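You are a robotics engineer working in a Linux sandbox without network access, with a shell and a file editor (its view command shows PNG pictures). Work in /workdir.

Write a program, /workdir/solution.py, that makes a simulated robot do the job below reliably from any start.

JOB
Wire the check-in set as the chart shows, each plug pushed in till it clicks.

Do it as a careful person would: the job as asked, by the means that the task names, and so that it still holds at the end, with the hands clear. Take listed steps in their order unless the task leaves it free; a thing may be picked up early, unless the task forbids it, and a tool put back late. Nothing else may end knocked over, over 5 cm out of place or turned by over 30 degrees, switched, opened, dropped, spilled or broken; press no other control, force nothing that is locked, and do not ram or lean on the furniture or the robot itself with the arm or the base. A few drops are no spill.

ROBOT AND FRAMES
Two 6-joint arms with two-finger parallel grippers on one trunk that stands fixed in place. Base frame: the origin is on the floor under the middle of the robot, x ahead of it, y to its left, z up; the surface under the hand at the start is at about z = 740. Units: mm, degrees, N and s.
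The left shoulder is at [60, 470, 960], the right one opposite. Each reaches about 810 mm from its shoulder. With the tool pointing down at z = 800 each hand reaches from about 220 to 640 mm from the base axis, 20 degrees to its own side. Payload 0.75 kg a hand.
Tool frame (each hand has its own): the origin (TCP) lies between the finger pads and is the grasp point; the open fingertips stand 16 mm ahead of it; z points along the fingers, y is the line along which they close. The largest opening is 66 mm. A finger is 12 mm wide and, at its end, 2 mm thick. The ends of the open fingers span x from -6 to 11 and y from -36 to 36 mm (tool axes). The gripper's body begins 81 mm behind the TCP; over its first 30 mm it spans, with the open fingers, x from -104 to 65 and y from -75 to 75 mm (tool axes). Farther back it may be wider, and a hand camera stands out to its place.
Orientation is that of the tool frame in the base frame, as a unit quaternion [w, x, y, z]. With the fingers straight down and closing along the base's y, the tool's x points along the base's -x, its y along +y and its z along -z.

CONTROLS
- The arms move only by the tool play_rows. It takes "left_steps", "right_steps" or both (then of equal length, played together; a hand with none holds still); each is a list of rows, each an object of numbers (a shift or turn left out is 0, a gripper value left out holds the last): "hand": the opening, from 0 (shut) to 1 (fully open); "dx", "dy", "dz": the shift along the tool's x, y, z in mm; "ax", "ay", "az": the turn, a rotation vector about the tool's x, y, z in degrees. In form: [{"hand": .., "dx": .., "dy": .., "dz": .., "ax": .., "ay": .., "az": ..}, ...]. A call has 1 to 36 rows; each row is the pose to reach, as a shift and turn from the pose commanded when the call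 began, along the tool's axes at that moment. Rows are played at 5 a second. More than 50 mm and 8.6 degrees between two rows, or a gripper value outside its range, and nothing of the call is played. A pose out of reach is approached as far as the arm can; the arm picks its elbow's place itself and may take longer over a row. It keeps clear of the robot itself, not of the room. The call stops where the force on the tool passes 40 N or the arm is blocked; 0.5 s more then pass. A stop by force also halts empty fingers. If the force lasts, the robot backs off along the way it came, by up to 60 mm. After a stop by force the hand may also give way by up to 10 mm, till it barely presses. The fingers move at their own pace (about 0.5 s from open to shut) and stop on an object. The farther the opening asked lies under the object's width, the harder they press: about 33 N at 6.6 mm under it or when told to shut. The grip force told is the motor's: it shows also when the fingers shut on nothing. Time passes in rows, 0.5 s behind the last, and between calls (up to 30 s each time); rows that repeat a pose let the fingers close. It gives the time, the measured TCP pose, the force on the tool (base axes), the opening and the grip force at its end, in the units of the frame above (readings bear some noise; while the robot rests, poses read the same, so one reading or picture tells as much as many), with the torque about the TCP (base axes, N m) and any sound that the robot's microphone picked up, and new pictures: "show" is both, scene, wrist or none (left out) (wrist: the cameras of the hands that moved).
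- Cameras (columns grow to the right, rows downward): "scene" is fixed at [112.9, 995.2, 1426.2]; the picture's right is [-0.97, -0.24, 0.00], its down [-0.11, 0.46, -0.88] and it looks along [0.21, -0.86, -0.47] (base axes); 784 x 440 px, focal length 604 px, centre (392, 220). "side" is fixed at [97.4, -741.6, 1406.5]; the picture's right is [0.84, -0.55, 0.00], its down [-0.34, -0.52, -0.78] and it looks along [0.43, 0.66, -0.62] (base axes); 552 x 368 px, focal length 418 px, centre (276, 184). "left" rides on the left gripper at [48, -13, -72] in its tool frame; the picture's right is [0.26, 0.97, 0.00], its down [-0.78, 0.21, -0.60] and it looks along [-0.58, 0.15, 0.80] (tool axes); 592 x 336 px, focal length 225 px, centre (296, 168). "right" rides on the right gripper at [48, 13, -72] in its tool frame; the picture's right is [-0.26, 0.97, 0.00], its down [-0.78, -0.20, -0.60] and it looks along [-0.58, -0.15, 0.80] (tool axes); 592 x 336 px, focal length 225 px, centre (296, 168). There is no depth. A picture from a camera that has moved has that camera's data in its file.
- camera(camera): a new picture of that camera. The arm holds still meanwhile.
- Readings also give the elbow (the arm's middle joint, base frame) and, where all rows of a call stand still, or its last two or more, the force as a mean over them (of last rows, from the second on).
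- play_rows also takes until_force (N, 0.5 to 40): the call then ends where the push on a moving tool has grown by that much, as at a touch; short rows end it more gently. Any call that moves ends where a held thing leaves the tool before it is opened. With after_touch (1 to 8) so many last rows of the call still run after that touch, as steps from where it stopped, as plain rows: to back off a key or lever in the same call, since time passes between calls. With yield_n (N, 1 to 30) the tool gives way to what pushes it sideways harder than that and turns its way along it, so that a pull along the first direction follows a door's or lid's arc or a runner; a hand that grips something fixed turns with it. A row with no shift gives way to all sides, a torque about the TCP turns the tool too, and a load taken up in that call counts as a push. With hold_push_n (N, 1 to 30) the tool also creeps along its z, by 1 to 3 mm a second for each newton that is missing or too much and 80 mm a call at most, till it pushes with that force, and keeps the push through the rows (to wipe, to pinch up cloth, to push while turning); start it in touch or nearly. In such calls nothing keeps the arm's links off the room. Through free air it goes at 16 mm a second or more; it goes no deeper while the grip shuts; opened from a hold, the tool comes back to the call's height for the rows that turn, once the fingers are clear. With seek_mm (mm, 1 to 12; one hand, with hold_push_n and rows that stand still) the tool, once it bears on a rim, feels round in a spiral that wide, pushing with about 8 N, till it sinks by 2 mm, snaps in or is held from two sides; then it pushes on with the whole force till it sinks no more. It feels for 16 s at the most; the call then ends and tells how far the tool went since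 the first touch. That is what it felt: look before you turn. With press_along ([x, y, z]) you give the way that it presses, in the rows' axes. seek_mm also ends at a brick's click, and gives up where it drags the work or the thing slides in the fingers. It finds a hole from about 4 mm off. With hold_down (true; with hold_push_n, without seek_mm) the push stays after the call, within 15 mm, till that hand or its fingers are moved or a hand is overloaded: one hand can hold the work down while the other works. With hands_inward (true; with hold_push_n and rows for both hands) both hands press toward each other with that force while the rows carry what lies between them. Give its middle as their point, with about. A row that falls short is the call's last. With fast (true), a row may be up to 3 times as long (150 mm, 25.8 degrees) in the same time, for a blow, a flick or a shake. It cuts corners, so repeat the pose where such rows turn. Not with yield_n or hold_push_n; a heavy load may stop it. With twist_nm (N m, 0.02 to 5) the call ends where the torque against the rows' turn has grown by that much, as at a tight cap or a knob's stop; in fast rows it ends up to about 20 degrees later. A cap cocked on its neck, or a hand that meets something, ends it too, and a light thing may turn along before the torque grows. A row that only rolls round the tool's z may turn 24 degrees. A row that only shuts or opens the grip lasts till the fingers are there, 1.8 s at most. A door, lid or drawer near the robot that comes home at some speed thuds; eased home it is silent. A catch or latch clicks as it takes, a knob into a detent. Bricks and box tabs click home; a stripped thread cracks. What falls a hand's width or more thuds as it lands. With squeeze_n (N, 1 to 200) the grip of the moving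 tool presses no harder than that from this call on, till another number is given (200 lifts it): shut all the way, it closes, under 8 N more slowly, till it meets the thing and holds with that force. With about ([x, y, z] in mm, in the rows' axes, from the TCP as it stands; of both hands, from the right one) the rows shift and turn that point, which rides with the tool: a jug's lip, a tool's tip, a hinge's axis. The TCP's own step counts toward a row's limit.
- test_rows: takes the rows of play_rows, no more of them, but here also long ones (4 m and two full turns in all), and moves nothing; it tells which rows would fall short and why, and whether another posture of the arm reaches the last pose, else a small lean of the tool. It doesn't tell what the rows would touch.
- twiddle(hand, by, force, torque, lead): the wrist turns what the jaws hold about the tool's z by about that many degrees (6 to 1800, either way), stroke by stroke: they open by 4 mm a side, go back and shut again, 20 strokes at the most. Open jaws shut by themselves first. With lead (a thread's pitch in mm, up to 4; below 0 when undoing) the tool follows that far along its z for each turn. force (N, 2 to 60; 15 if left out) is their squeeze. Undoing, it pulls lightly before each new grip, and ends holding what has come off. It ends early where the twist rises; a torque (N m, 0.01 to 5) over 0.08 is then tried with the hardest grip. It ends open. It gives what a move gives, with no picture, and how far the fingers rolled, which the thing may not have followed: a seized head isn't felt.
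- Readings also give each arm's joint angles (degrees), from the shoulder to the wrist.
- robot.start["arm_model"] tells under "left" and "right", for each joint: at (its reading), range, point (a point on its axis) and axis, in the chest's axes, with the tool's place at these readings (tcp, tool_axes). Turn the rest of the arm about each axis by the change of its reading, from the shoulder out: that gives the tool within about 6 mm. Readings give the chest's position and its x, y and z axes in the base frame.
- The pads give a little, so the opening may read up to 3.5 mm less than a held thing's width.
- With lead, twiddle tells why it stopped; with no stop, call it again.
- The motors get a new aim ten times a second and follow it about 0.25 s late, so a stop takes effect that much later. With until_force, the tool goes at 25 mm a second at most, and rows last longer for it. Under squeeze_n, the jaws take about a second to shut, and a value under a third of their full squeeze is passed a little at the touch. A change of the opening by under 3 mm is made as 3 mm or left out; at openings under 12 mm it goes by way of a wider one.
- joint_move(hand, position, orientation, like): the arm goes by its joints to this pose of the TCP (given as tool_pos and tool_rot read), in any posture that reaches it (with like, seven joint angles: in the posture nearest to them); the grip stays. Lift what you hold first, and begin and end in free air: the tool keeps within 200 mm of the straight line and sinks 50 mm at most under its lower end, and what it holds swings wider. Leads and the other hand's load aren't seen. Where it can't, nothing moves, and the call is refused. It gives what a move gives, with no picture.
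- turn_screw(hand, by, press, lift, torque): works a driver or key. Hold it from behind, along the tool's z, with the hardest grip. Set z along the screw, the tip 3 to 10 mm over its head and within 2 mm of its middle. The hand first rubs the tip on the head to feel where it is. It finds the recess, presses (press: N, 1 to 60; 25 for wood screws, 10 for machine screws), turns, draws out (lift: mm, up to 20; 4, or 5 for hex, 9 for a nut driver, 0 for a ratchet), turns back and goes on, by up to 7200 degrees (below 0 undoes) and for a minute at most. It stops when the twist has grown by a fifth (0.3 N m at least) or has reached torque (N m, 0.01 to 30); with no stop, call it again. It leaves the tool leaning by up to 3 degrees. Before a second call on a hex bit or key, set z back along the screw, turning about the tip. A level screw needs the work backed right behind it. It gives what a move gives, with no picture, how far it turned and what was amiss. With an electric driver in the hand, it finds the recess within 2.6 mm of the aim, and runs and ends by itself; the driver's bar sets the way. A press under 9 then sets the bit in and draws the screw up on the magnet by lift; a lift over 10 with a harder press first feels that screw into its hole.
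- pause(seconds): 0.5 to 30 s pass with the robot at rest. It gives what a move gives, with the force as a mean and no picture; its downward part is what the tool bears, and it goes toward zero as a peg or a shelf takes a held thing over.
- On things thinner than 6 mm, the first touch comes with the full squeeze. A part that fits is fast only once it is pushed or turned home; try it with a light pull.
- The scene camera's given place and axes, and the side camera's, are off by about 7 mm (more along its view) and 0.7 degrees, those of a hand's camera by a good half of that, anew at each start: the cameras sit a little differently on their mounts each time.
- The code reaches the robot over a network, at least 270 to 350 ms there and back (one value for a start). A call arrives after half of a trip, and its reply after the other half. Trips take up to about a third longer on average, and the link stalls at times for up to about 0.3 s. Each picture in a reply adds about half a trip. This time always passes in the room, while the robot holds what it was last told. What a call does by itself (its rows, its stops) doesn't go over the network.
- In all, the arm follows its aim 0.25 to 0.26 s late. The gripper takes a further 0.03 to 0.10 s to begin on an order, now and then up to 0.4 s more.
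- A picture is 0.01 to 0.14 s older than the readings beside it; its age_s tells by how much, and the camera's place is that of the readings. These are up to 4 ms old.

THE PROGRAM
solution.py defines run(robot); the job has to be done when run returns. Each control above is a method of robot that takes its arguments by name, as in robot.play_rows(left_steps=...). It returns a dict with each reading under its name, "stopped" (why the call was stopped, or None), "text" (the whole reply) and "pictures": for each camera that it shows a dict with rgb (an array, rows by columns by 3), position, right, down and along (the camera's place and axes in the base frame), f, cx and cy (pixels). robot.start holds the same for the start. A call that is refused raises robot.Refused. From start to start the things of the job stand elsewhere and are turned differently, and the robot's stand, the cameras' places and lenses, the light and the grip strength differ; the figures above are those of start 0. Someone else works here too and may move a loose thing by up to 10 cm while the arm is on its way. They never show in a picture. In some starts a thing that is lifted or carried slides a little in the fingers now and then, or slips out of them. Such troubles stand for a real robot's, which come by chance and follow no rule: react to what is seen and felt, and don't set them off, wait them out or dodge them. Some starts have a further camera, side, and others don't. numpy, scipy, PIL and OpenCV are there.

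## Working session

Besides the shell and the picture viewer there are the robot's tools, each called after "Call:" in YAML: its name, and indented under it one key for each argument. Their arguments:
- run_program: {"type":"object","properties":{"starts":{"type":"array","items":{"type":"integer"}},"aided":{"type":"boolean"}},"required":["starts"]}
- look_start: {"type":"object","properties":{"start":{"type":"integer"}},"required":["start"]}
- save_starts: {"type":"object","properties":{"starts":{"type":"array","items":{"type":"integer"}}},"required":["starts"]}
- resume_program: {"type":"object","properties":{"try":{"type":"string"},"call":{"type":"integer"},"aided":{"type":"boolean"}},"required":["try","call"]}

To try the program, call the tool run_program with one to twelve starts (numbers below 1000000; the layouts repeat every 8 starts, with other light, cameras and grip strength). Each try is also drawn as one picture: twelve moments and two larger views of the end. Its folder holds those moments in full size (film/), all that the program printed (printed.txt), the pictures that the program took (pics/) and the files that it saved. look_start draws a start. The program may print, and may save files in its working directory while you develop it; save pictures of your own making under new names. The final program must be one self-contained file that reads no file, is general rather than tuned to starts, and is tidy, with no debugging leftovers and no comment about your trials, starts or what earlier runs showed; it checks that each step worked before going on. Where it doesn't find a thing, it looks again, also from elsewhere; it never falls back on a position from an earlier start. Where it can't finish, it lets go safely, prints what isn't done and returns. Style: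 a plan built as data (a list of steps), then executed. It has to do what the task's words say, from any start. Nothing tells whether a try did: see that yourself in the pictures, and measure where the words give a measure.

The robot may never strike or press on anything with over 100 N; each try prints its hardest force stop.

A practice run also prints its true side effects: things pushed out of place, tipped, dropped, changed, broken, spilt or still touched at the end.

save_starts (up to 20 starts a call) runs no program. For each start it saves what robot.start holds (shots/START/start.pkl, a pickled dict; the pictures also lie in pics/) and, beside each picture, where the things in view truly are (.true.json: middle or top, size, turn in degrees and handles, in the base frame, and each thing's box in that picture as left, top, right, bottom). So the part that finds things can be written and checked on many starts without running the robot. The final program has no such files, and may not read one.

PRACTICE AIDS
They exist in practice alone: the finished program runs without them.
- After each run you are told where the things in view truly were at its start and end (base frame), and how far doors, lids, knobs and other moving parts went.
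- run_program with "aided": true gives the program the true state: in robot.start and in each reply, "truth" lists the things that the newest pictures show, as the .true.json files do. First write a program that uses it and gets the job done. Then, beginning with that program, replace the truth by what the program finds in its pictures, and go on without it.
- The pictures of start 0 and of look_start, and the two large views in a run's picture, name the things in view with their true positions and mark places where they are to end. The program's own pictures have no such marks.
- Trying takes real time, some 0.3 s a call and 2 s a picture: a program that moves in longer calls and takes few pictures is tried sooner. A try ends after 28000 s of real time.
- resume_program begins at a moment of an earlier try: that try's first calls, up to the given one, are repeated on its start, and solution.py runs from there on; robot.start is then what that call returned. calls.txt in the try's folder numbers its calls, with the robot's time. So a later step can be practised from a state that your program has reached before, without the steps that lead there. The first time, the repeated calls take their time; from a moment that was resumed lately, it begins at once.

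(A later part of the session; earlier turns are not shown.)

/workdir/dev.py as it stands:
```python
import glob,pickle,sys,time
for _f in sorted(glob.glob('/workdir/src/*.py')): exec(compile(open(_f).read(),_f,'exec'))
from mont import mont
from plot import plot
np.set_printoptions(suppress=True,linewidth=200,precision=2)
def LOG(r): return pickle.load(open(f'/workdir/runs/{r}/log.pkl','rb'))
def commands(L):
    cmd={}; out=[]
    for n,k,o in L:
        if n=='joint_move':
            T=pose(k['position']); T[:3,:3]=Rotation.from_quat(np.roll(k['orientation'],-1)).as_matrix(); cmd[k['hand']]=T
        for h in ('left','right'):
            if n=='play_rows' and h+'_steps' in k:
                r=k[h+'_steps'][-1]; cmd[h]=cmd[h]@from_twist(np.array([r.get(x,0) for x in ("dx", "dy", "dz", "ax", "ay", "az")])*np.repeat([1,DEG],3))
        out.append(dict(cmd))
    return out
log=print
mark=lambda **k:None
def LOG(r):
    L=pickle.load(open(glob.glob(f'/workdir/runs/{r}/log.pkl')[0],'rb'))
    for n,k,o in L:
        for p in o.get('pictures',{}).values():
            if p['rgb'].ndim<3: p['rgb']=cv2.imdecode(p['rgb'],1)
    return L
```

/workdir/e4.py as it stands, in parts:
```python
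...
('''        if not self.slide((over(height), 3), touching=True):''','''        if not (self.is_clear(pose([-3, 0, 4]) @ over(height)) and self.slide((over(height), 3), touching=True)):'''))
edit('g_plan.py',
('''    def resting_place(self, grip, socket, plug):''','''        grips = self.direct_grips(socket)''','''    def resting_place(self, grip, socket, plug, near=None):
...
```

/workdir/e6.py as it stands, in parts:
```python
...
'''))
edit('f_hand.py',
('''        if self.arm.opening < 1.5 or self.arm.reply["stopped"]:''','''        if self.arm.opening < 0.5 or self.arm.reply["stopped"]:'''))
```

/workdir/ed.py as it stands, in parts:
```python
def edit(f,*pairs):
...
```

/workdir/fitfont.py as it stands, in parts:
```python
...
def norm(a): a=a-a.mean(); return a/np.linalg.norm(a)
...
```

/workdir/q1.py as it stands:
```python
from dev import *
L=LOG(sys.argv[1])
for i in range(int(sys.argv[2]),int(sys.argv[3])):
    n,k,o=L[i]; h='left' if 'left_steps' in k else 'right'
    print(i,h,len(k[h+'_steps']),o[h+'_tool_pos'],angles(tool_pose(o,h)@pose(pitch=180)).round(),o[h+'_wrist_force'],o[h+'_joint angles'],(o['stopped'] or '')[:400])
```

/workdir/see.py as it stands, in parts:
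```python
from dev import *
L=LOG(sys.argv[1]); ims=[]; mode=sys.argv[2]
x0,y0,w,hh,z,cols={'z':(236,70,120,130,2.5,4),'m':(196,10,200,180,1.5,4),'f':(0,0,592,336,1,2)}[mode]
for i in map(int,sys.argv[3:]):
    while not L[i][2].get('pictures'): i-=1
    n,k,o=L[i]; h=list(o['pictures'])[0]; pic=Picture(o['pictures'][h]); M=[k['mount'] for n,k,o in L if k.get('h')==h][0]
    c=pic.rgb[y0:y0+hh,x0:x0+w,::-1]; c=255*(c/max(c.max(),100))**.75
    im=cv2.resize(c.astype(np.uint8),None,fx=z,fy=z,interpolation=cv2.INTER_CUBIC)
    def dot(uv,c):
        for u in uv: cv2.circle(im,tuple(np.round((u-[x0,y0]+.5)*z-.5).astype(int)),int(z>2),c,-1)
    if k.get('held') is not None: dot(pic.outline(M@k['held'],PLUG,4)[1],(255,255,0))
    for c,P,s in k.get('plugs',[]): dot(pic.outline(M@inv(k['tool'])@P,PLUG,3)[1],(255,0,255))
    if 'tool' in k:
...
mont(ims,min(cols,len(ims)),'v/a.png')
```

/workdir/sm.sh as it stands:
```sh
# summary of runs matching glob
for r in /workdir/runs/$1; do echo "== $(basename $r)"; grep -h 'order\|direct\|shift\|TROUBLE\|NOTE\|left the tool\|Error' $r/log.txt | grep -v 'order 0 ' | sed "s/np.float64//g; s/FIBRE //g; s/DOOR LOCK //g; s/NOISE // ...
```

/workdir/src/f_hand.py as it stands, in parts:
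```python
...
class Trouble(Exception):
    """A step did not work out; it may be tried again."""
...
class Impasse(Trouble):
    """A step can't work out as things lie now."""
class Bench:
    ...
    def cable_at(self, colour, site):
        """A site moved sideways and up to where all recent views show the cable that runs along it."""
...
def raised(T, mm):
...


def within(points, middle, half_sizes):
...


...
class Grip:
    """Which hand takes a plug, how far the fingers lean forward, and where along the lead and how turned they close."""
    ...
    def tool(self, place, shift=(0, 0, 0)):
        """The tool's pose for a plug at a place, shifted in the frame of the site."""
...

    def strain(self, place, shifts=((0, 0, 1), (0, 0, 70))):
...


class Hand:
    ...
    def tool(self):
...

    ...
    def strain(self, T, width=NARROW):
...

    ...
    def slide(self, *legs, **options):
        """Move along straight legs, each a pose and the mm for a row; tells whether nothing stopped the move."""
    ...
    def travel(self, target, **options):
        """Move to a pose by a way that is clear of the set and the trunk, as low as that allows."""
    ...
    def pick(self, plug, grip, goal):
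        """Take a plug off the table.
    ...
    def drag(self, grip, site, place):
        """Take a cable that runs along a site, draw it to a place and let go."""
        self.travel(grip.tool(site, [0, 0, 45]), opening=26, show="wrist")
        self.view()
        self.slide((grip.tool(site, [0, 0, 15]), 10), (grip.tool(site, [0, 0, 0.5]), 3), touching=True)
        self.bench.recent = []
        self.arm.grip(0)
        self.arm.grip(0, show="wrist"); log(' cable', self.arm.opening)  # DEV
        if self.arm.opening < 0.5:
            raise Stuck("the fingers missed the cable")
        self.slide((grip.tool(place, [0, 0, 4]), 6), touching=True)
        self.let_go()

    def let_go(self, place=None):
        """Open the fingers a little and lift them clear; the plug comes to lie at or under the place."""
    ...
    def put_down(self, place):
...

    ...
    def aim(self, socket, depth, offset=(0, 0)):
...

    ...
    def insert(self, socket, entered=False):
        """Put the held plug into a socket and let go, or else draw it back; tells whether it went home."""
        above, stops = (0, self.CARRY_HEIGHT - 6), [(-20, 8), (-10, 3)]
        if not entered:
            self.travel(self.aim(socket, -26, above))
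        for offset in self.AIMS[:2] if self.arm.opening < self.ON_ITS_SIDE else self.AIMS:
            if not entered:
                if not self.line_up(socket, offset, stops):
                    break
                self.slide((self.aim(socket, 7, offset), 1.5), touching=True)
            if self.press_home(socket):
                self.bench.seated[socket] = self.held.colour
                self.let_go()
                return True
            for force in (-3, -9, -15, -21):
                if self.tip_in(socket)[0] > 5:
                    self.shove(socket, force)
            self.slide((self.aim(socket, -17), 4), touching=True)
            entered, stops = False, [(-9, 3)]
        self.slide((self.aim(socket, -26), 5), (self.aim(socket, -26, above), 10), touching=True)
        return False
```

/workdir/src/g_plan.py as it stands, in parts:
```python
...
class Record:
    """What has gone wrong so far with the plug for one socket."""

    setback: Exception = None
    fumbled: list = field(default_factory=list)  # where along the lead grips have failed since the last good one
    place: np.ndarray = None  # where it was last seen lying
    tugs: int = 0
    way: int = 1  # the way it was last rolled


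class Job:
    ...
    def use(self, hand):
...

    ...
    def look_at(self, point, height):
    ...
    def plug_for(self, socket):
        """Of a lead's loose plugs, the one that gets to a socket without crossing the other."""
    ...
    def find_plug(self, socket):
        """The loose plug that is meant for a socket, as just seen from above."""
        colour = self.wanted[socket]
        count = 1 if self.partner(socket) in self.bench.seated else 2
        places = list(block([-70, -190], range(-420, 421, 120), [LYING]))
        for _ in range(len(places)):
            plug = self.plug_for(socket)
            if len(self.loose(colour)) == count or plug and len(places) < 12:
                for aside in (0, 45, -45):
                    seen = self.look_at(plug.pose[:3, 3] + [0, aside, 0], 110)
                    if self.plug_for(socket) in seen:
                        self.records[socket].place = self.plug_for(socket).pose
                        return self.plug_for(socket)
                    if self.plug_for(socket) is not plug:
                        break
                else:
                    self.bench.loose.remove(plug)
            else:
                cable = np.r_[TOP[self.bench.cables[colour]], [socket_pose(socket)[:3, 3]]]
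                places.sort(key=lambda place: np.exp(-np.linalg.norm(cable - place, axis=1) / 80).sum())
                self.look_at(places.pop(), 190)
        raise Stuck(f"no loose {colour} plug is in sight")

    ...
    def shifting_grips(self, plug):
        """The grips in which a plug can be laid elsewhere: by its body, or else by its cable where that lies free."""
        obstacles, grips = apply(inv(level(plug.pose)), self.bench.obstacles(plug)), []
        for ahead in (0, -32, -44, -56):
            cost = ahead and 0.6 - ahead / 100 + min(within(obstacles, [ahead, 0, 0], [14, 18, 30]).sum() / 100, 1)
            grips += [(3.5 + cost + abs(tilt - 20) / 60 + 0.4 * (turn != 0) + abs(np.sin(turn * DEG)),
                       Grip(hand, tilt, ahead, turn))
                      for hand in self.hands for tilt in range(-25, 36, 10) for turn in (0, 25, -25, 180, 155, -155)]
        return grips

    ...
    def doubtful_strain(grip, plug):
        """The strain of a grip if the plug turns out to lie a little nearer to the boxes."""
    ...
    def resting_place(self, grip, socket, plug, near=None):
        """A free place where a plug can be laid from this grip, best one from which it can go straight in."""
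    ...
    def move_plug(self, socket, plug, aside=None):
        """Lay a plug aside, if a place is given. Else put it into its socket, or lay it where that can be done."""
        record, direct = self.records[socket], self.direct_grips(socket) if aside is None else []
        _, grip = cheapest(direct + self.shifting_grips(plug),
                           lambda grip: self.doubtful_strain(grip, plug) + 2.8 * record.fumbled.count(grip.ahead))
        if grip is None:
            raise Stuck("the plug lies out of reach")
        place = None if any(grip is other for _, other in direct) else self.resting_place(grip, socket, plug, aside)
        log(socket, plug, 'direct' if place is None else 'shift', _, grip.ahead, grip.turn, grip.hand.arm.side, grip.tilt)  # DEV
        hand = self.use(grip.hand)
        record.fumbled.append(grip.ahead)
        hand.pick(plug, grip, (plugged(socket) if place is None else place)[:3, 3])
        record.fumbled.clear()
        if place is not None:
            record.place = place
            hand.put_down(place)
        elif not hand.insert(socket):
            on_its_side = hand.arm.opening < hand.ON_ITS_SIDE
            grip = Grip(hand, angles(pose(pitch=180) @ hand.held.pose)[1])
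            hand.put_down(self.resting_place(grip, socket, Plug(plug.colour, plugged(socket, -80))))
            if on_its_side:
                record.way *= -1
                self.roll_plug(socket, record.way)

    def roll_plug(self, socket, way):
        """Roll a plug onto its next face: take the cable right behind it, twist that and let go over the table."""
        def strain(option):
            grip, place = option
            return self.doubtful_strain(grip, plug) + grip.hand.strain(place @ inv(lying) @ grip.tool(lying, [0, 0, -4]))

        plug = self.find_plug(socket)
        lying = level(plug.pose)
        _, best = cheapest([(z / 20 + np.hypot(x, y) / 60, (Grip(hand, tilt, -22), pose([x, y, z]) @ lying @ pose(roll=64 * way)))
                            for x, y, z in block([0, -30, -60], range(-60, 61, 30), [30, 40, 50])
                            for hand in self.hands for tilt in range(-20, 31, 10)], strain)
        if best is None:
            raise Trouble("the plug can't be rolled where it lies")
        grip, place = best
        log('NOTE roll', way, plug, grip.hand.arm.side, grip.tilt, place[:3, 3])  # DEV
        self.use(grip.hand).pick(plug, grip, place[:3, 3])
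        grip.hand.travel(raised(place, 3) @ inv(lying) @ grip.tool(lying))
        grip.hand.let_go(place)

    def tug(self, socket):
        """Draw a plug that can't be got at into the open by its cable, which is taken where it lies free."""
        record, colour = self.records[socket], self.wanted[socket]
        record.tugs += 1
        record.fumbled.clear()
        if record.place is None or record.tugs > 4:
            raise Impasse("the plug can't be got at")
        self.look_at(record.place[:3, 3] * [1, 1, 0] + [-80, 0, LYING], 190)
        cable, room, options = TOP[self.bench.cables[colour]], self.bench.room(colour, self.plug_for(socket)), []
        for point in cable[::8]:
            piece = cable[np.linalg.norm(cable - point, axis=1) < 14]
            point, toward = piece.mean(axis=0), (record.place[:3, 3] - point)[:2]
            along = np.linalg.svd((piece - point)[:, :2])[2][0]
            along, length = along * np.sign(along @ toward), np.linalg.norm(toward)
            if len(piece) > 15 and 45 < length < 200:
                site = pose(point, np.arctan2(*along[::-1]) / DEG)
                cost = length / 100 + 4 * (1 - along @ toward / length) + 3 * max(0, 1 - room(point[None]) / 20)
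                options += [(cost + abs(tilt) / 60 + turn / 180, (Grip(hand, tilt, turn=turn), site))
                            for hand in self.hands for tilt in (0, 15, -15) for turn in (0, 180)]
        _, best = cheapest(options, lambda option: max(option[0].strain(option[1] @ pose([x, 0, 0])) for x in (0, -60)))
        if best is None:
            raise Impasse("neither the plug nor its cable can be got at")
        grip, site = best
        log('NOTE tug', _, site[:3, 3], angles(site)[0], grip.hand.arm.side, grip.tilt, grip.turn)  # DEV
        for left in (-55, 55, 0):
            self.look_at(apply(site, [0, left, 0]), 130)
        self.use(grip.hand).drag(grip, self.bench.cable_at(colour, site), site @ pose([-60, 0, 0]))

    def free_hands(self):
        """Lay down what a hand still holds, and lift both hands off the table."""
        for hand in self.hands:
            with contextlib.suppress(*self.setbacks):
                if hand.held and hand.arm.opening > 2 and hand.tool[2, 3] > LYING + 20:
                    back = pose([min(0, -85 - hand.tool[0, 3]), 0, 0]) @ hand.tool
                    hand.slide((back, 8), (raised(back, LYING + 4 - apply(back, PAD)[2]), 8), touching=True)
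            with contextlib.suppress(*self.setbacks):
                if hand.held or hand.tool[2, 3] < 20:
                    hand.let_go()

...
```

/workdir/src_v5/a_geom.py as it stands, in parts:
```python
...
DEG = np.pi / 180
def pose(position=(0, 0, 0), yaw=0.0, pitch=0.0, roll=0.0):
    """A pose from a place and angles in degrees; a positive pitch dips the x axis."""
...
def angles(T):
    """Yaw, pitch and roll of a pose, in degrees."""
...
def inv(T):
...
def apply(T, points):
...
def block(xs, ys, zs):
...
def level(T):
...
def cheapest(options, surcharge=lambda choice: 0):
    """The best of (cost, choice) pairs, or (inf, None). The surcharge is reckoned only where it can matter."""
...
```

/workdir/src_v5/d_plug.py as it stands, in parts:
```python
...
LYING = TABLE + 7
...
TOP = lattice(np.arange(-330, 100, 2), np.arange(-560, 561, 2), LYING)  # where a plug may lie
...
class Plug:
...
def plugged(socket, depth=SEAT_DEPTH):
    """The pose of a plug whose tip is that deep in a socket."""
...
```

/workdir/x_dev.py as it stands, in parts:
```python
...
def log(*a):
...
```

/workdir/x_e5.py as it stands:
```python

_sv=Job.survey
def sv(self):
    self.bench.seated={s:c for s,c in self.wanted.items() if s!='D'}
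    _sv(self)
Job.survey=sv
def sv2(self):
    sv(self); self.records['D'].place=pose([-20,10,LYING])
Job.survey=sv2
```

```bash
cd /workdir && cat > e7.py <<'E'
from ed import edit
edit('f_hand.py',
('''        if not entered:
            self.travel(self.aim(socket, -26, above))
''','''        if not entered:
            if self.strain(self.aim(socket, -26, above)) == np.inf:
                return False
            self.travel(self.aim(socket, -26, above))
'''))
edit('g_plan.py',
('''            cost = ahead and 0.6 - ahead / 100 + min(within(obstacles, [ahead, 0, 0], [14, 18, 30]).sum() / 100, 1)
''','''            crowding = within(obstacles, [ahead, 0, 0], [14, 18, 30]).sum() / 100
            cost = ahead and (0.6 - ahead / 100 + crowding if crowding < 1 else np.inf)
'''),
('    def tug(self, socket):','    def free_hands(','''    def tugging_grips(self, socket):
        """Grips on free pieces of a plug's cable, each with its cost, its site and a place to draw it to."""
        colour, spot = self.wanted[socket], self.records[socket].spot
        cable, room, options = TOP[self.bench.cables[colour]], self.bench.room(colour, self.plug_for(socket)), []
        for point in cable[::8]:
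            piece = cable[np.linalg.norm(cable - point, axis=1) < 14]
            point, length = piece.mean(axis=0), np.linalg.norm(spot - point)
            if len(piece) > 15 and 45 < length < 200:
                toward, along = (spot - point) / length, np.linalg.svd(piece - point)[2][0]
                x, y, _ = along * np.sign(along @ toward)
                site = pose(point, np.arctan2(y, x) / DEG)
                place = pose(-50 * toward - [35, 0, 0]) @ site
                cost = length / 100 + 4 * (1 - abs(along @ toward)) + 3 * max(0, 1 - room(point[None]) / 20)
                options += [(cost + abs(tilt) / 60 + turn / 180, (Grip(hand, tilt, turn=turn), site, place))
                            for hand in self.hands for tilt in (0, 15, -15) for turn in (0, 180)]
        return options

    def tug(self, socket):
        """Draw a plug that can't be got at into the open by its cable."""
        record = self.records[socket]
        record.tugs += 1
        record.fumbled.clear()
        if record.spot is None or record.tugs > 6:
            raise Impasse("the plug can't be got at")
        self.look_at(record.spot - [80, 0, 0], 190)
        _, best = cheapest(self.tugging_grips(socket), lambda option: max(map(option[0].strain, option[1:])))
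        if best is None:
            raise Impasse("neither the plug nor its cable can be got at")
        grip, site, place = best
        log('NOTE tug', _, site[:3, 3], angles(site)[0], grip.hand.arm.side, grip.tilt, grip.turn)  # DEV
        for left in (-55, 55, 0):
            self.look_at(apply(site, [0, left, 0]), 130)
        self.use(grip.hand).drag(grip, self.bench.cable_at(self.wanted[socket], site), place)

'''),
('    place: np.ndarray = None  # where it was last seen lying','    spot: np.ndarray = None  # where on the table it was last known to lie'),
('self.records[socket].place = self.plug_for(socket).pose','self.records[socket].spot = np.r_[self.plug_for(socket).pose[:2, 3], LYING]'),
('record.place = place','record.spot = place[:3, 3]'))
E
python3 e7.py; sed -i 's/\.place=pose(/.spot=np.array(/' x_e5.py; sh build.sh x_e5.py
```

```text
(no output)
```

Call:
resume_program:
  try: "026_start1044"
  call: 294
  aided: true

```text
start 1044: the program ran to its end; ended at 2717 s after 615 calls; force stops 0; side effects: none; picture: runs/031_start1044/film.png
truly, at the start (base frame, mm): blue lead middle [330.0, 158.0, 755.0]; blue plug middle [478.0, 177.0, 757.0], turned -98.0 degrees; blue plug middle [411.0, 48.0, 757.0], turned -118.0 degrees; red lead middle [281.0, 249.0, 754.0]; red plug middle [348.0, 347.0, 757.0], turned -51.0 degrees; red plug middle [369.0, 340.0, 757.0], turned -27.0 degrees; yellow lead middle [293.0, -164.0, 753.0]; yellow plug middle [410.0, -101.0, 757.0], turned -82.0 degrees; yellow plug middle [423.0, -191.0, 757.0], turned -82.0 degrees; green lead middle [349.0, 58.0, 753.0]; green plug middle [459.0, 141.0, 757.0], turned -73.0 degrees; green plug middle [478.0, 44.0, 757.0], turned -74.0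 degrees
truly, at the end (base frame, mm): blue lead middle [448.0, 183.0, 797.0]; blue plug middle [503.0, 362.0, 792.0], turned -81.0 degrees; blue plug middle [530.0, 97.0, 792.0], turned -86.0 degrees; red lead middle [409.0, 135.0, 770.0]; red plug middle [514.0, 247.0, 792.0], turned -81.0 degrees; red plug middle [534.0, 53.0, 792.0], turned -87.0 degrees; yellow lead middle [435.0, -13.0, 771.0]; yellow plug middle [525.0, 139.0, 792.0], turned -81.0 degrees; yellow plug middle [550.0, -99.0, 792.0], turned -86.0 degrees; green lead middle [493.0, -82.0, 765.0]; green plug middle [494.0, 29.0, 760.0], turned -37.0 degrees; green plug middle [562.0, -214.0, 792.0], turned -85.0 degrees
62 TROUBLE the plug lies out of reach
87 TROUBLE the fingers don't hold the plug alone
105 TROUBLE the plug is not where it was
129 TROUBLE the blue lead lies along the plug
194 TROUBLE the plug is not where it was
213 TROUBLE the plug is not where it was
Not done: the green plug for D (the plug can't be rolled where it lies).
```

Call:
resume_program:
  try: "022_start28"
  call: 338
  aided: true

```text
start 28: the program ran to its end; ended at 3201 s after 759 calls; force stops 3, the hardest at 40 N; side effects: none; picture: runs/032_start28/film.png
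truly, at the start (base frame, mm): blue lead middle [330.0, 158.0, 746.0]; blue plug middle [478.0, 177.0, 747.0], turned -98.0 degrees; blue plug middle [411.0, 48.0, 748.0], turned -118.0 degrees; red lead middle [281.0, 249.0, 744.0]; red plug middle [348.0, 347.0, 747.0], turned -51.0 degrees; red plug middle [369.0, 340.0, 747.0], turned -27.0 degrees; yellow lead middle [293.0, -164.0, 744.0]; yellow plug middle [410.0, -101.0, 747.0], turned -82.0 degrees; yellow plug middle [423.0, -191.0, 747.0], turned -82.0 degrees; green lead middle [349.0, 58.0, 744.0]; green plug middle [459.0, 141.0, 747.0], turned -73.0 degrees; green plug middle [478.0, 44.0, 747.0], turned -74.0 degrees
truly, at the end (base frame, mm): blue lead middle [453.0, 186.0, 771.0]; blue plug middle [502.0, 362.0, 782.0], turned -81.0 degrees; blue plug middle [530.0, 96.0, 782.0], turned -82.0 degrees; red lead middle [428.0, 150.0, 766.0]; red plug middle [515.0, 248.0, 782.0], turned -84.0 degrees; red plug middle [534.0, 53.0, 782.0], turned -87.0 degrees; yellow lead middle [438.0, 14.0, 760.0]; yellow plug middle [526.0, 139.0, 782.0], turned -82.0 degrees; yellow plug middle [550.0, -99.0, 782.0], turned -87.0 degrees; green lead middle [427.0, -141.0, 755.0]; green plug middle [519.0, -53.0, 750.0], turned -33.0 degrees; green plug middle [562.0, -213.0, 782.0], turned -87.0 degrees
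78 TROUBLE no loose green plug is in sight
123 TROUBLE there is no place to lay the plug
153 TROUBLE there is no place to lay the plug
192 TROUBLE there is no clear way
234 TROUBLE the arm can't go that way
272 STOP stopped in row 6 (right hand): the force on the tool passed its limit at 40 N (the reading
Not done: the green plug for D (it has not clicked in).
```

```bash
cd /workdir; sh sm.sh 031_start1044 | cut -c1-56 | head -36 | paste - - ; sh sm.sh 032_start28 | cut -c1-56 | head -40 | paste - -; grep -h "lined\|pivot" runs/031_start1044/log.txt runs/032_start28/log.txt | tr -s ' ' | paste - - - -
```

```text
== 031_start1044	51 order 0 [D] 1
62 TROUBLE the plug lies out of reach	64 NOTE tug 0 [-135 -30] 17 left 0 0
77 D green[-106 8][7 3 5] d left 37	87 TROUBLE the fingers dont hold the plug alone
99 D green[-65 -1][-2 0 4] shift 6 0 0 left 35	105 TROUBLE the plug is not where it was
121 D green[-68 -5][-12 2 9] shift 9 0 0 left 35	123 NOTE out [-35 -35 0] [-35 -35 0]
129 TROUBLE the blue lead lies along the plug	133 NOTE tug 1 [-159 -30] -2 left 0 0
149 D green[-58 -121][-89 -1 8] shift 4 0 25 left 35	161 D green[-86 -58][-40 3 8] shift 3 0 0 left 25
175 D green[-63 -112][-74 1 7] shift 3 0 0 left 35	187 D green[-186 -136][-8 1 0] d right 37
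194 TROUBLE the plug is not where it was	203 order 0 [D] 1
205 D green[-182 -99][156 -1 -12] shift 4 -32 0 right 15	213 TROUBLE the plug is not where it was
237 TROUBLE no loose green plug is in sight	240 NOTE tug 0 [-134 -84] -159 right -15 0
253 D green[-169 -72][143 -3 -13] shift 3 0 0 right 15	265 D green[-200 -87][143 2 -14] d right 37
293 NOTE roll -1 green[-57 -63][48 0 -12] right 20 [-57 	307 D green[-38 -55][44 1 -9] d right 37
310 TROUBLE the fingers cant get down to the plug	314 D green[-38 -54][46 0 -4] direct 2 0 0 right 37
338 TROUBLE the plug cant be rolled where it lies	340 D green[-54 -44][48 0 -13] d right 37
346 TROUBLE the fingers cant get down to the plug	350 D green[-55 -43][49 0 -10] direct 2 0 0 right 37
356 TROUBLE the fingers cant get down to the plug	366 order 3 [D] 1
368 D green[-55 -43][50 0 -10] direct 5 0 0 right 37	374 TROUBLE the fingers cant get down to the plug
== 032_start28	53 order 0 [D] 1
78 TROUBLE no loose green plug is in sight	82 NOTE tug 2 [-109 -159] 86 right 0 0
100 D green[-96 -138][-28 2 -5] d right 37	102 NOTE out [10 5 0] [30 10 0]
123 TROUBLE there is no place to lay the plug	132 D green[-79 -69][-2 9 -5] d right 37
153 TROUBLE there is no place to lay the plug	159 D green[-80 -69][0 7 3] d right 37
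185 NOTE roll -1 green[-54 -44][10 9 1] left 20 [-54 -44	192 TROUBLE there is no clear way
198 D green[-64 -42][9 8 1] d right 37	231 NOTE roll 1 green[-58 -44][16 5 0] right 20 [-58 -14
234 TROUBLE the arm cant go that way	236 D green[-58 -42 -33 ][14 10 -1] shift 4 0 25 right 3
251 D green[-73 -46][19 13 0] d right 37	290 TROUBLE there is no place to lay the plug
296 D green[-83 -68][2 9 1] d right 37	324 TROUBLE the plug cant be rolled where it lies
330 order 2 [D] 1	332 D green[-59 -43 -33][19 11 0] d right 37
356 TROUBLE there is no place to lay the plug	362 D green[-78 -67][3 9 1] d right 37
388 NOTE roll 1 green[-56 -40][18 10 2] right 20 [-56 -1	390 TROUBLE the arm cant go that way
392 D green[-57 -41 -33][20 11 0] shift 4 0 25 right 35	398 TROUBLE the plug is not where it was
402 D green[-65 -28][21 9 1] direct 2 0 0 right 37	426 TROUBLE there is no place to lay the plug
432 D green[-77 -69][1 10 0] d right 37	440 NOTE pivot
441 TROUBLE there is no place to lay the plug	449 D green[-76 -65][6 7 -1] d right 37
469 TROUBLE there is no place to lay the plug	475 D green[-76 -69][2 8 1] d right 37
489 NOTE pivot	490 TROUBLE there is no place to lay the plug
498 D green[-73 -64][7 7 -2] d right 37	518 TROUBLE there is no place to lay the plug
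278 lined [-4.6 0.5 0.1]	284 lined [-4.3 0.9 -1.1]	324 lined [-4.1 0.8 0.9]	329 lined [-4.4 0.3 -0. ]
408 lined [-4.4 0.5 0.3]	413 lined [-4.6 0.6 0.6]	447 lined [-4.4 -0.3 -0.1]	452 lined [-4.3 0.8 0.3]
477 lined [-4.4 -0.7 -0.7]	483 lined [-4.7 -0.3 -0.6]	521 lined [-4.2 0. 0.6]	526 lined [-4.1 0.9 0.2]
550 lined [-4.4 0.2 0.9]	555 lined [-3.5 -0.8 -0.3]	593 lined [-3.7 0.7 0.6]	598 lined [-4.1 0.2 0.2]
114 lined [-4.1 0.6 0.6]	119 lined [-3.7 0.3 0.6]	142 lined [-4.3 0.6 0.3]	148 lined [-3.5 -0.2 0.8]
169 lined [-3.3 1.4 0.5]	175 lined [-4. 0.2 -0.1]	212 lined [-4.3 -0. -0. ]	219 lined [-4.2 -0.3 0.8]
265 lined [-4.7 0.3 -0. ]	278 lined [-5.3 -0.3 -1.3]	306 lined [-4.1 1.4 0.1]	313 lined [-4.6 0.4 0.4]
345 lined [-3.2 0.6 1.3]	351 lined [-5.3 0.1 -0.2]	372 lined [-4.9 1.3 0.2]	378 lined [-3. 0.5 1. ]
416 lined [-4.3 -0.1 0.4]	421 lined [-3.9 -0. -0.1]	440 NOTE pivot	460 lined [-4.5 0.7 0.1]
465 lined [-4.4 0.8 1.2]	485 lined [-4.4 0.2 0.6]	489 NOTE pivot	509 lined [-4.5 1. 0.3]
514 lined [-3.3 0.9 1.3]	541 lined [-4.3 0.2 1.1]	547 lined [-4.7 0.4 0.5]	634 lined [-1.4 -0.3 1.9]
646 lined [-3.7 -0.1 -1.3]	691 lined [-4.1 0.7 0.6]	698 lined [-4.3 0.8 1.1]	724 lined [-4.2 0.7 0.5]
731 lined [-4.5 0.5 0.3]			
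```

```bash
cd /workdir && grep -h "opening\|roll" runs/031_start1044/log.txt | cut -c1-60 | tr -s ' ' | paste - - - - | cut -c1-200; python3 see.py 031_start1044 f 293 301 307 338 && cp v/a.png v/b.png && python3 see.py 032_start28 f 100 185 && python3 - <<'E'
import cv2,numpy as np
a=np.vstack([cv2.imread('/workdir/v/b.png'),cv2.imread('/workdir/v/a.png')]); cv2.imwrite('/workdir/v/a.png',cv2.resize(a,None,fx=.85,fy=.85,interpolation=cv2.INTER_AREA))
E
```

```text
87 opening 1.70	155 opening 12.80	169 opening 12.80	180 opening 12.80
259 opening 12.80	273 opening 12.80	293 NOTE roll -1 green[-57.5 -63.6 -34.7][ 48 0 -12] right	302 opening 7.10
319 opening 12.80	338 TROUBLE the plug can't be rolled where it lies	403 opening 12.80	422 NOTE roll -1 green[-52.5 -43.1 -34.7][ 47 0 -13] right
431 opening 7.10	442 opening 12.80	461 TROUBLE the plug can't be rolled where it lies	472 opening 12.80
493 NOTE roll -1 green[-55.2 -61.3 -34.7][ 48 0 -16] right	502 opening 6.30	516 opening 12.80	535 TROUBLE the plug can't be rolled where it lies
545 opening 12.80	564 NOTE roll -1 green[-52.2 -62.5 -34.6][ 44 1 -32] right	574 opening 6.50	588 opening 12.80
607 TROUBLE the plug can't be rolled where it lies			
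```

View /workdir/v/a.png

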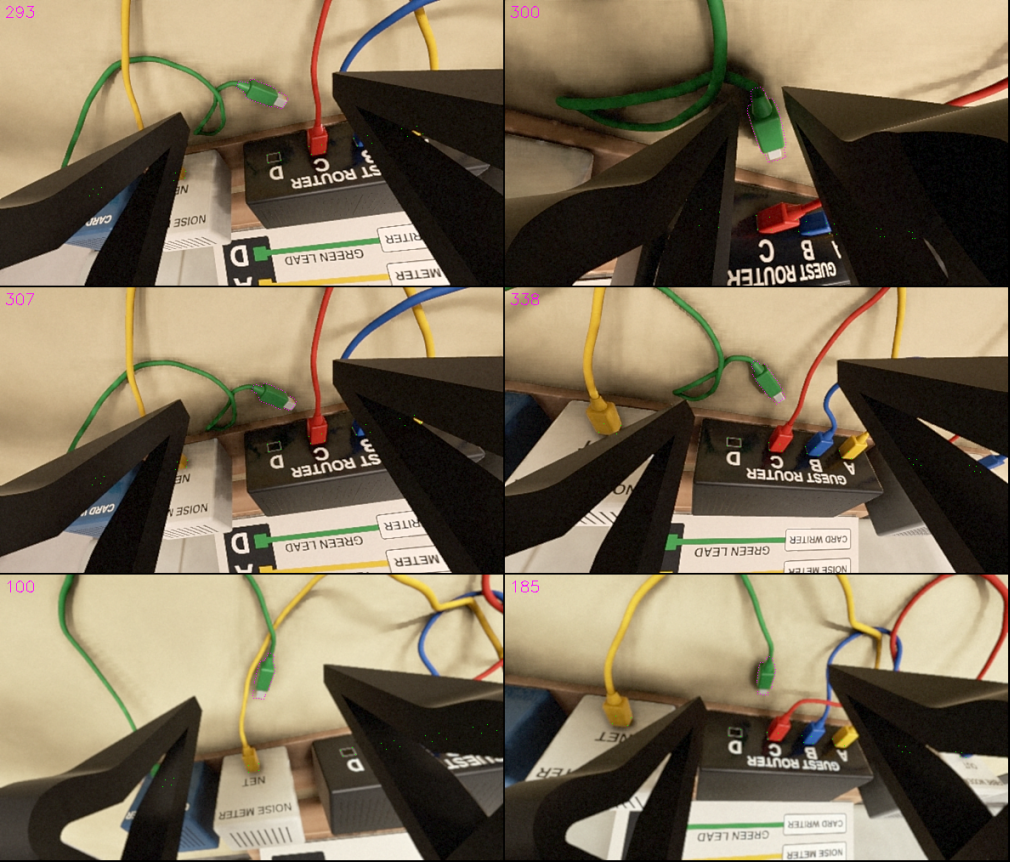

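```bash
cd /workdir && grep -c ' opening 1[23]\.[0-3]\| opening 12' runs/016*/log.txt runs/02[2-6]*/log.txt | grep -v ':0'; cat > e7.py <<'E'
from ed import edit
edit('g_plan.py',
('''            on_its_side = hand.arm.opening < hand.ON_ITS_SIDE
''','    def tugging_grips(','''            on_its_side = hand.arm.opening < hand.ON_ITS_SIDE
            tilt = angles(pose(pitch=180) @ hand.held.pose)[1]
            grip, near = Grip(hand, min(tilt, 37)), plugged(socket, -120) if on_its_side else None
            place = self.resting_place(grip, socket, Plug(plug.colour, plugged(socket, -80)), near)
            hand.put_down(place @ pose(pitch=tilt - grip.tilt))
            if on_its_side:
                self.roll_plug(socket)

    def roll_plug(self, socket):
        """Roll a plug onto its next face: take the cable right behind it, twist that and let go over the table."""
        def rolled(grip, place, degrees):
            return place @ pose(roll=degrees) @ inv(lying) @ grip.tool(lying)

        def strain(option):
            grip, place, way = option
            return self.doubtful_strain(grip, plug) + max(
                grip.hand.strain(rolled(grip, raised(place, -4), way * degrees)) for degrees in (20, 40, 64))

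        record, plug = self.records[socket], self.find_plug(socket)
        lying = level(plug.pose)
        _, best = cheapest([(z / 20 + np.hypot(x, y) / 60 + 4 * (way == record.way),
                             (Grip(hand, tilt, -22), pose([x, y, z]) @ lying, way))
                            for x, y, z in block([0, -40], [-50, 0, 50], [35, 45, 55])
                            for hand in self.hands for tilt in range(-20, 31, 10) for way in (1, -1)], strain)
        if best is None:
            raise Trouble("the plug can't be rolled where it lies")
        grip, place, record.way = best
        log('NOTE roll', _, record.way, plug, grip.hand.arm.side, grip.tilt, place[:3, 3])  # DEV
        self.use(grip.hand).pick(plug, grip, place[:3, 3])
        grip.hand.travel(rolled(grip, place, record.way * 64))
        grip.hand.let_go(place)

'''),
('    way: int = 1 ','    way: int = 0 '))
E
python3 e7.py; sh build.sh x_e5.py
```

```text
runs/023_start1012/log.txt:1
runs/023_start1020/log.txt:1
runs/023_start1028/log.txt:4
```

Call:
resume_program:
  try: "022_start28"
  call: 338
  aided: true

```text
start 28: the program ran to its end; ended at 1885 s after 269 calls; force stops 1, the hardest at 40 N; side effects: none; picture: runs/033_start28/film.png
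truly, at the start (base frame, mm): blue lead middle [330.0, 158.0, 746.0]; blue plug middle [478.0, 177.0, 747.0], turned -98.0 degrees; blue plug middle [411.0, 48.0, 748.0], turned -118.0 degrees; red lead middle [281.0, 249.0, 744.0]; red plug middle [348.0, 347.0, 747.0], turned -51.0 degrees; red plug middle [369.0, 340.0, 747.0], turned -27.0 degrees; yellow lead middle [293.0, -164.0, 744.0]; yellow plug middle [410.0, -101.0, 747.0], turned -82.0 degrees; yellow plug middle [423.0, -191.0, 747.0], turned -82.0 degrees; green lead middle [349.0, 58.0, 744.0]; green plug middle [459.0, 141.0, 747.0], turned -73.0 degrees; green plug middle [478.0, 44.0, 747.0], turned -74.0 degrees
truly, at the end (base frame, mm): blue lead middle [453.0, 185.0, 770.0]; blue plug middle [502.0, 362.0, 782.0], turned -81.0 degrees; blue plug middle [530.0, 95.0, 782.0], turned -82.0 degrees; red lead middle [429.0, 149.0, 766.0]; red plug middle [515.0, 248.0, 782.0], turned -84.0 degrees; red plug middle [535.0, 53.0, 783.0], turned -85.0 degrees; yellow lead middle [448.0, 26.0, 766.0]; yellow plug middle [526.0, 139.0, 782.0], turned -83.0 degrees; yellow plug middle [550.0, -99.0, 782.0], turned -86.0 degrees; green lead middle [473.0, -84.0, 780.0]; green plug middle [540.0, 8.0, 782.0], turned -84.0 degrees; green plug middle [561.0, -213.0, 782.0], turned -87.0 degrees
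78 TROUBLE no loose green plug is in sight
94 STOP stopped in row 8 (right hand): the force on the tool passed its limit at 40 N (the reading
95 STOP stopped in row 6 (right hand): the held thing left the tool; the commanded pose is now the
95 TROUBLE the arm was stopped on its way
205 TROUBLE the fingers don't hold the plug alone
215 TROUBLE the fingers don't hold the plug alone
All eight plugs have clicked in as the chart shows.
```

Call:
resume_program:
  try: "026_start1044"
  call: 294
  aided: true

```text
start 1044: the program ran to its end; ended at 3301 s after 792 calls; force stops 12, the hardest at 57 N; side effects: none; picture: runs/034_start1044/film.png
truly, at the start (base frame, mm): blue lead middle [330.0, 158.0, 755.0]; blue plug middle [478.0, 177.0, 757.0], turned -98.0 degrees; blue plug middle [411.0, 48.0, 757.0], turned -118.0 degrees; red lead middle [281.0, 249.0, 754.0]; red plug middle [348.0, 347.0, 757.0], turned -51.0 degrees; red plug middle [369.0, 340.0, 757.0], turned -27.0 degrees; yellow lead middle [293.0, -164.0, 753.0]; yellow plug middle [410.0, -101.0, 757.0], turned -82.0 degrees; yellow plug middle [423.0, -191.0, 757.0], turned -82.0 degrees; green lead middle [349.0, 58.0, 753.0]; green plug middle [459.0, 141.0, 757.0], turned -73.0 degrees; green plug middle [478.0, 44.0, 757.0], turned -74.0 degrees
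truly, at the end (base frame, mm): blue lead middle [444.0, 181.0, 782.0]; blue plug middle [503.0, 362.0, 792.0], turned -81.0 degrees; blue plug middle [530.0, 97.0, 791.0], turned -87.0 degrees; red lead middle [462.0, 131.0, 778.0]; red plug middle [515.0, 248.0, 792.0], turned -83.0 degrees; red plug middle [534.0, 53.0, 792.0], turned -87.0 degrees; yellow lead middle [450.0, 10.0, 775.0]; yellow plug middle [526.0, 139.0, 792.0], turned -81.0 degrees; yellow plug middle [549.0, -99.0, 792.0], turned -88.0 degrees; green lead middle [498.0, -46.0, 792.0]; green plug middle [538.0, 9.0, 791.0], turned -87.0 degrees; green plug middle [562.0, -213.0, 792.0], turned -87.0 degrees
62 TROUBLE the plug lies out of reach
85 TROUBLE the plug is not where it was
100 TROUBLE the plug was not lifted
118 TROUBLE the plug was not lifted
146 TROUBLE the plug was not lifted
160 TROUBLE the plug is not where it was
All eight plugs have clicked in as the chart shows.
```

```bash
cd /workdir && grep -h 'STOP\|HEARD\|tug\|NOTE roll\|direct\|shift\|TROUBLE' runs/034_start1044/log.txt | sed 's/stopped in row.*hand)://; s/the force on the tool passed its limit//; s/(the read.*//; s/\.[0-9]*//g' | tr -s ' ' | cut -c1-48 | tail -n +14 | paste - - - | head -40
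```

```text
167 D green[-106 6 -34][131 0 -4] shift 6 -56 -1	177 TROUBLE the plug was not lifted	181 NOTE tug 1 [-132 -106 -34] 70 right 0 0
193 STOP at 45 N 	194 TROUBLE the arm was stopped on its way	195 STOP at 46 N 
197 STOP at 45 N 	199 STOP at 54 N 	200 TROUBLE not seated FIBRE MODEM
201 STOP at 48 N 	203 STOP at 57 N 	205 STOP at 46 N 
206 TROUBLE not seated DOOR LOCK HUB	207 STOP at 47 N 	209 HEARD pop
209 STOP at 41 N 	212 TROUBLE not seated A	286 STOP at 40 N 
292 TROUBLE the plug lies out of reach	294 NOTE tug 0 [-108 -42 -34] 49 right 15 0	309 A yellow[-112 5 -34 ][23 10 8] direct 0 0 0 
327 NOTE roll 1 -1 yellow[-133 91 -34][76 2 0] l	348 TROUBLE the plug lies out of reach	350 NOTE tug 1 [-142 -39 -34] 44 left 0 0
361 A yellow[-135 -11 -34][114 1 -3] shift 3 0 1	372 TROUBLE the plug was not lifted	377 A yellow[-131 -20 -34][118 0 -3] shift 5 -56
387 TROUBLE the plug was not lifted	393 A yellow[-130 -15 -34][117 -1 0] shift 6 0 1	403 TROUBLE the plug was not lifted
407 NOTE tug 0 [-184 -49 -34] 35 left 0 0	420 A yellow[-164 -22 -24][162 -3 -13] shift 3 0	428 TROUBLE the plug is not where it was
432 A yellow[-133 -25 -33][151 -1 -4] shift 4 -3	449 D green[-178 -5 -34][167 0 0] shift 3 0 0 le	467 D green[-126 -76 -34][-8 3 -2] direct 0 0 0 
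478 TROUBLE the plug sits badly in the fingers	483 D green[-123 -72 -34][-8 1 1] direct 2 0 0 r	512 NOTE roll 1 1 green[-135 -82 -34][ 0 4 15] r
521 STOP the held thing left the tool; the comma	522 TROUBLE the plug was not lifted	527 D green[-121 -93 -34][-13 -1 -8] direct 0 0 
556 NOTE roll 2 -1 green[-139 -96 -34][-20 2 5] 	572 D green[-139 -81 -34][-45 0 9] direct 1 0 0 	581 TROUBLE the plug is not where it was
585 D green[-159 -67 -34][-74 -4 20] direct 4 0 	592 TROUBLE the fingers can't get down to the pl	596 D green[-158 -68 -34][-72 0 8] direct 6 0 0 
602 TROUBLE the arm can't go that way	607 NOTE tug 2 [ -70 -236 -34] 131 right -15 0	618 D green[-159 -86 -34][-75 0 12] direct 1 0 0
649 NOTE roll 2 1 green[-140 -101 -34][-37 1 14]	673 STOP at 40 N 	674 STOP at 40 N 
691 A yellow[-110 -38 -34][-69 0 0] direct 0 0 0	711 A yellow[-76 66 -34][23 7 2] direct 0 0 0 le	733 TROUBLE the plug lies out of reach
735 NOTE tug 1 [-80 -86 -34] 77 right 15 0	747 D green[-96 -7 -34][-122 3 7] shift 3 0 0 le	758 TROUBLE there is no clear way
764 D green[-113 -24 -34][-111 1 -6] direct 0 0 		
```

```bash
cd /workdir && python3 q1.py 034_start1044 186 197 | cut -c1-90; python3 see.py 034_start1044 f 185 189 && ls runs/034_start1044/film
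```

```text
186 right 18 [442.3, -43.2, 818.4] [78.  1. -2.] [-12.2, -12.9, 0.4] [48.9, 54.8, 0.0, 47.
187 right 9 [443.2, -45.6, 772.7] [78.  1. -2.] [-1.9, -2.1, 2.9] [48.7, 58.3, 0.0, 50.2, 
188 right 3 [444.0, -48.3, 770.5] [78.  1. -2.] [-5.4, -6.7, 2.0] [48.5, 58.5, 0.0, 50.2, 
189 right 3 [444.0, -48.3, 770.5] [78.  1. -2.] [-5.6, -6.2, 1.0] [48.5, 58.5, 0.0, 50.2, 
190 right 14 [400.0, -95.4, 778.7] [78. -1. -3.] [16.3, 9.8, -2.1] [48.7, 42.4, 0.0, 80.5,
191 right 3 [400.4, -96.0, 778.5] [78. -1. -3.] [14.1, 9.5, -2.5] [48.7, 42.3, 0.0, 80.7, 
192 right 9 [405.9, -95.6, 840.8] [78. -1. -4.] [3.9, 2.0, -7.1] [48.4, 36.8, 0.0, 77.9, -
193 right 19 [415.0, -109.7, 865.5] [70. -7. -5.] [1.2, 0.4, -4.2] [46.3, 30.8, 0.0, 83.7,
194 right 4 [405.4, -102.4, 834.7] [78.  1. -4.] [-1.2, -4.1, -0.6] [48.1, 37.3, 0.0, 78.0
195 right 19 [412.3, -111.6, 858.7] [71. -4. -5.] [0.0, 0.7, -4.3] [46.7, 32.1, 0.0, 82.7,
196 right 4 [404.9, -107.6, 829.2] [78.  2. -3.] [-2.0, -4.1, 0.3] [47.9, 37.9, 0.0, 78.2,
00_880s.png
01_978s.png
02_1143s.png
03_1267s.png
04_1412s.png
05_1649s.png
06_1832s.png
07_2146s.png
08_2383s.png
09_2645s.png
10_3095s.png
11_3301s.png
```

View /workdir/v/a.png

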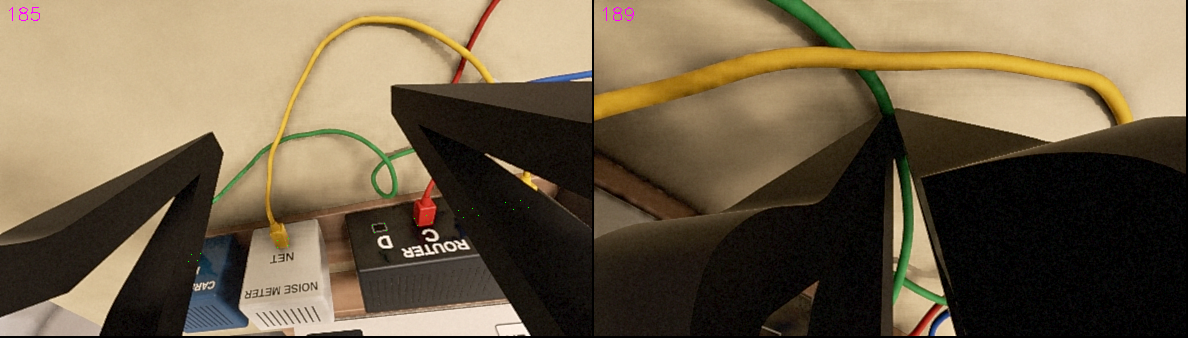

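```bash
cd /workdir && cat > e7.py <<'E'
from ed import edit
edit('f_hand.py',
('''draw it to a place and let go."""
        self.travel(grip.tool(site, [0, 0, 45]), opening=26, show="wrist")
''','''draw it to a place, let go and leave by the way the hand came."""
        above = grip.tool(site, [0, 0, 45])
        self.travel(above, opening=26, show="wrist")
'''),
('''        self.slide((grip.tool(place, [0, 0, 4]), 6), touching=True)
        self.let_go()
''','''        self.slide((grip.tool(place, [0, 0, 4]), 6), touching=True)
        self.arm.grip(16)
        self.slide((grip.tool(place, [0, 0, 20]), 8), (above, 10), (raised(above, 40), 10), touching=True)
'''))
edit('g_plan.py',
('''3 * max(0, 1 - room(point[None]) / 20)
''','''3 * max(0, 1 - room(point[None]) / 20)
                cost += room(np.linspace(point, place[:3, 3], 30)) < 3
'''))
E
python3 e7.py; sh build.sh; for r in runs/025_start1020 runs/025_start1028 runs/026_start1004 runs/026_start1012 runs/026_start1028 runs/026_start1036 runs/026_start1044; do [ -d $r ] && echo $r && grep -B1 'A yellow' $r/log.txt | grep 'rest\|A yellow' | tr -s ' ' | cut -c1-70 | paste - - - ; done; python3 see.py 026_start1044 f 157 172
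```

```text
runs/025_start1020
163 rest 0.95 [-160. -20. -34.5] 30.00	163 A yellow[-153.1 -162. -34.9][ 2 1 -2] shift 3.58 0 0 right 15	178 A yellow[-134.7 -54.3 -34.6][18 1 0] direct 0.09 0 0 left 27
runs/025_start1028
179 rest 1.03 [-175. -20. -34.5] 50.00	179 A yellow[-153.2 -161.9 -34.9][ 2 0 -1] shift 3.58 0 0 right 15	197 A yellow[-139.2 -63.4 -34.5][16 0 0] direct 0.34 0 0 left 27
runs/026_start1028
139 rest 0.58 [-175. 0. -34.5] 50.00	139 A yellow[-153. -161.9 -34.8][ 2 0 -2] shift 3.58 0 0 right 15	154 rest 0.39 [-175. 40. -34.5] 50.00
154 A yellow[-133.3 -24.1 -34.5][70 2 -1] shift 3.58 0 0 right 25	167 A yellow[-159.2 22.7 -34.5][97 -1 -3] direct 0.72 0 0 left 18	
runs/026_start1036
171 rest 0.68 [-190. -20. -34.5] 50.00	171 A yellow[-153.3 -162.3 -35.2][ 2 0 -1] shift 3.58 0 0 right 15	185 rest 0.66 [-190. -20. -34.5] 50.00
185 A yellow[-101.1 -73.3 -34.6][35 4 0] shift 3.58 0 0 right 15	200 rest 0.69 [-190. -20. -34.5] 50.00	200 A yellow[-107.2 -53.3 -34.6][44 3 0] shift 3.58 0 0 right 25
213 A yellow[-166.2 -21.4 -34.5][80 1 -3] direct 1.48 0 0 left 18		
runs/026_start1044
157 rest 1.02 [-160. -20. -34.5] 30.00	157 A yellow[-153.2 -162. -34.9][ 2 0 -1] shift 3.58 0 0 right 15	172 A yellow[-136.9 -51.8 -34.6][20 0 -1] direct 0.06 0 0 left 27
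200 A yellow[-83.1 6.6 -34.6][8 1 1] direct 0.00 0 0 left 27	218 A yellow[-87.1 9.7 -34.5][13 1 -1] direct 2.80 0 0 left 27	
```

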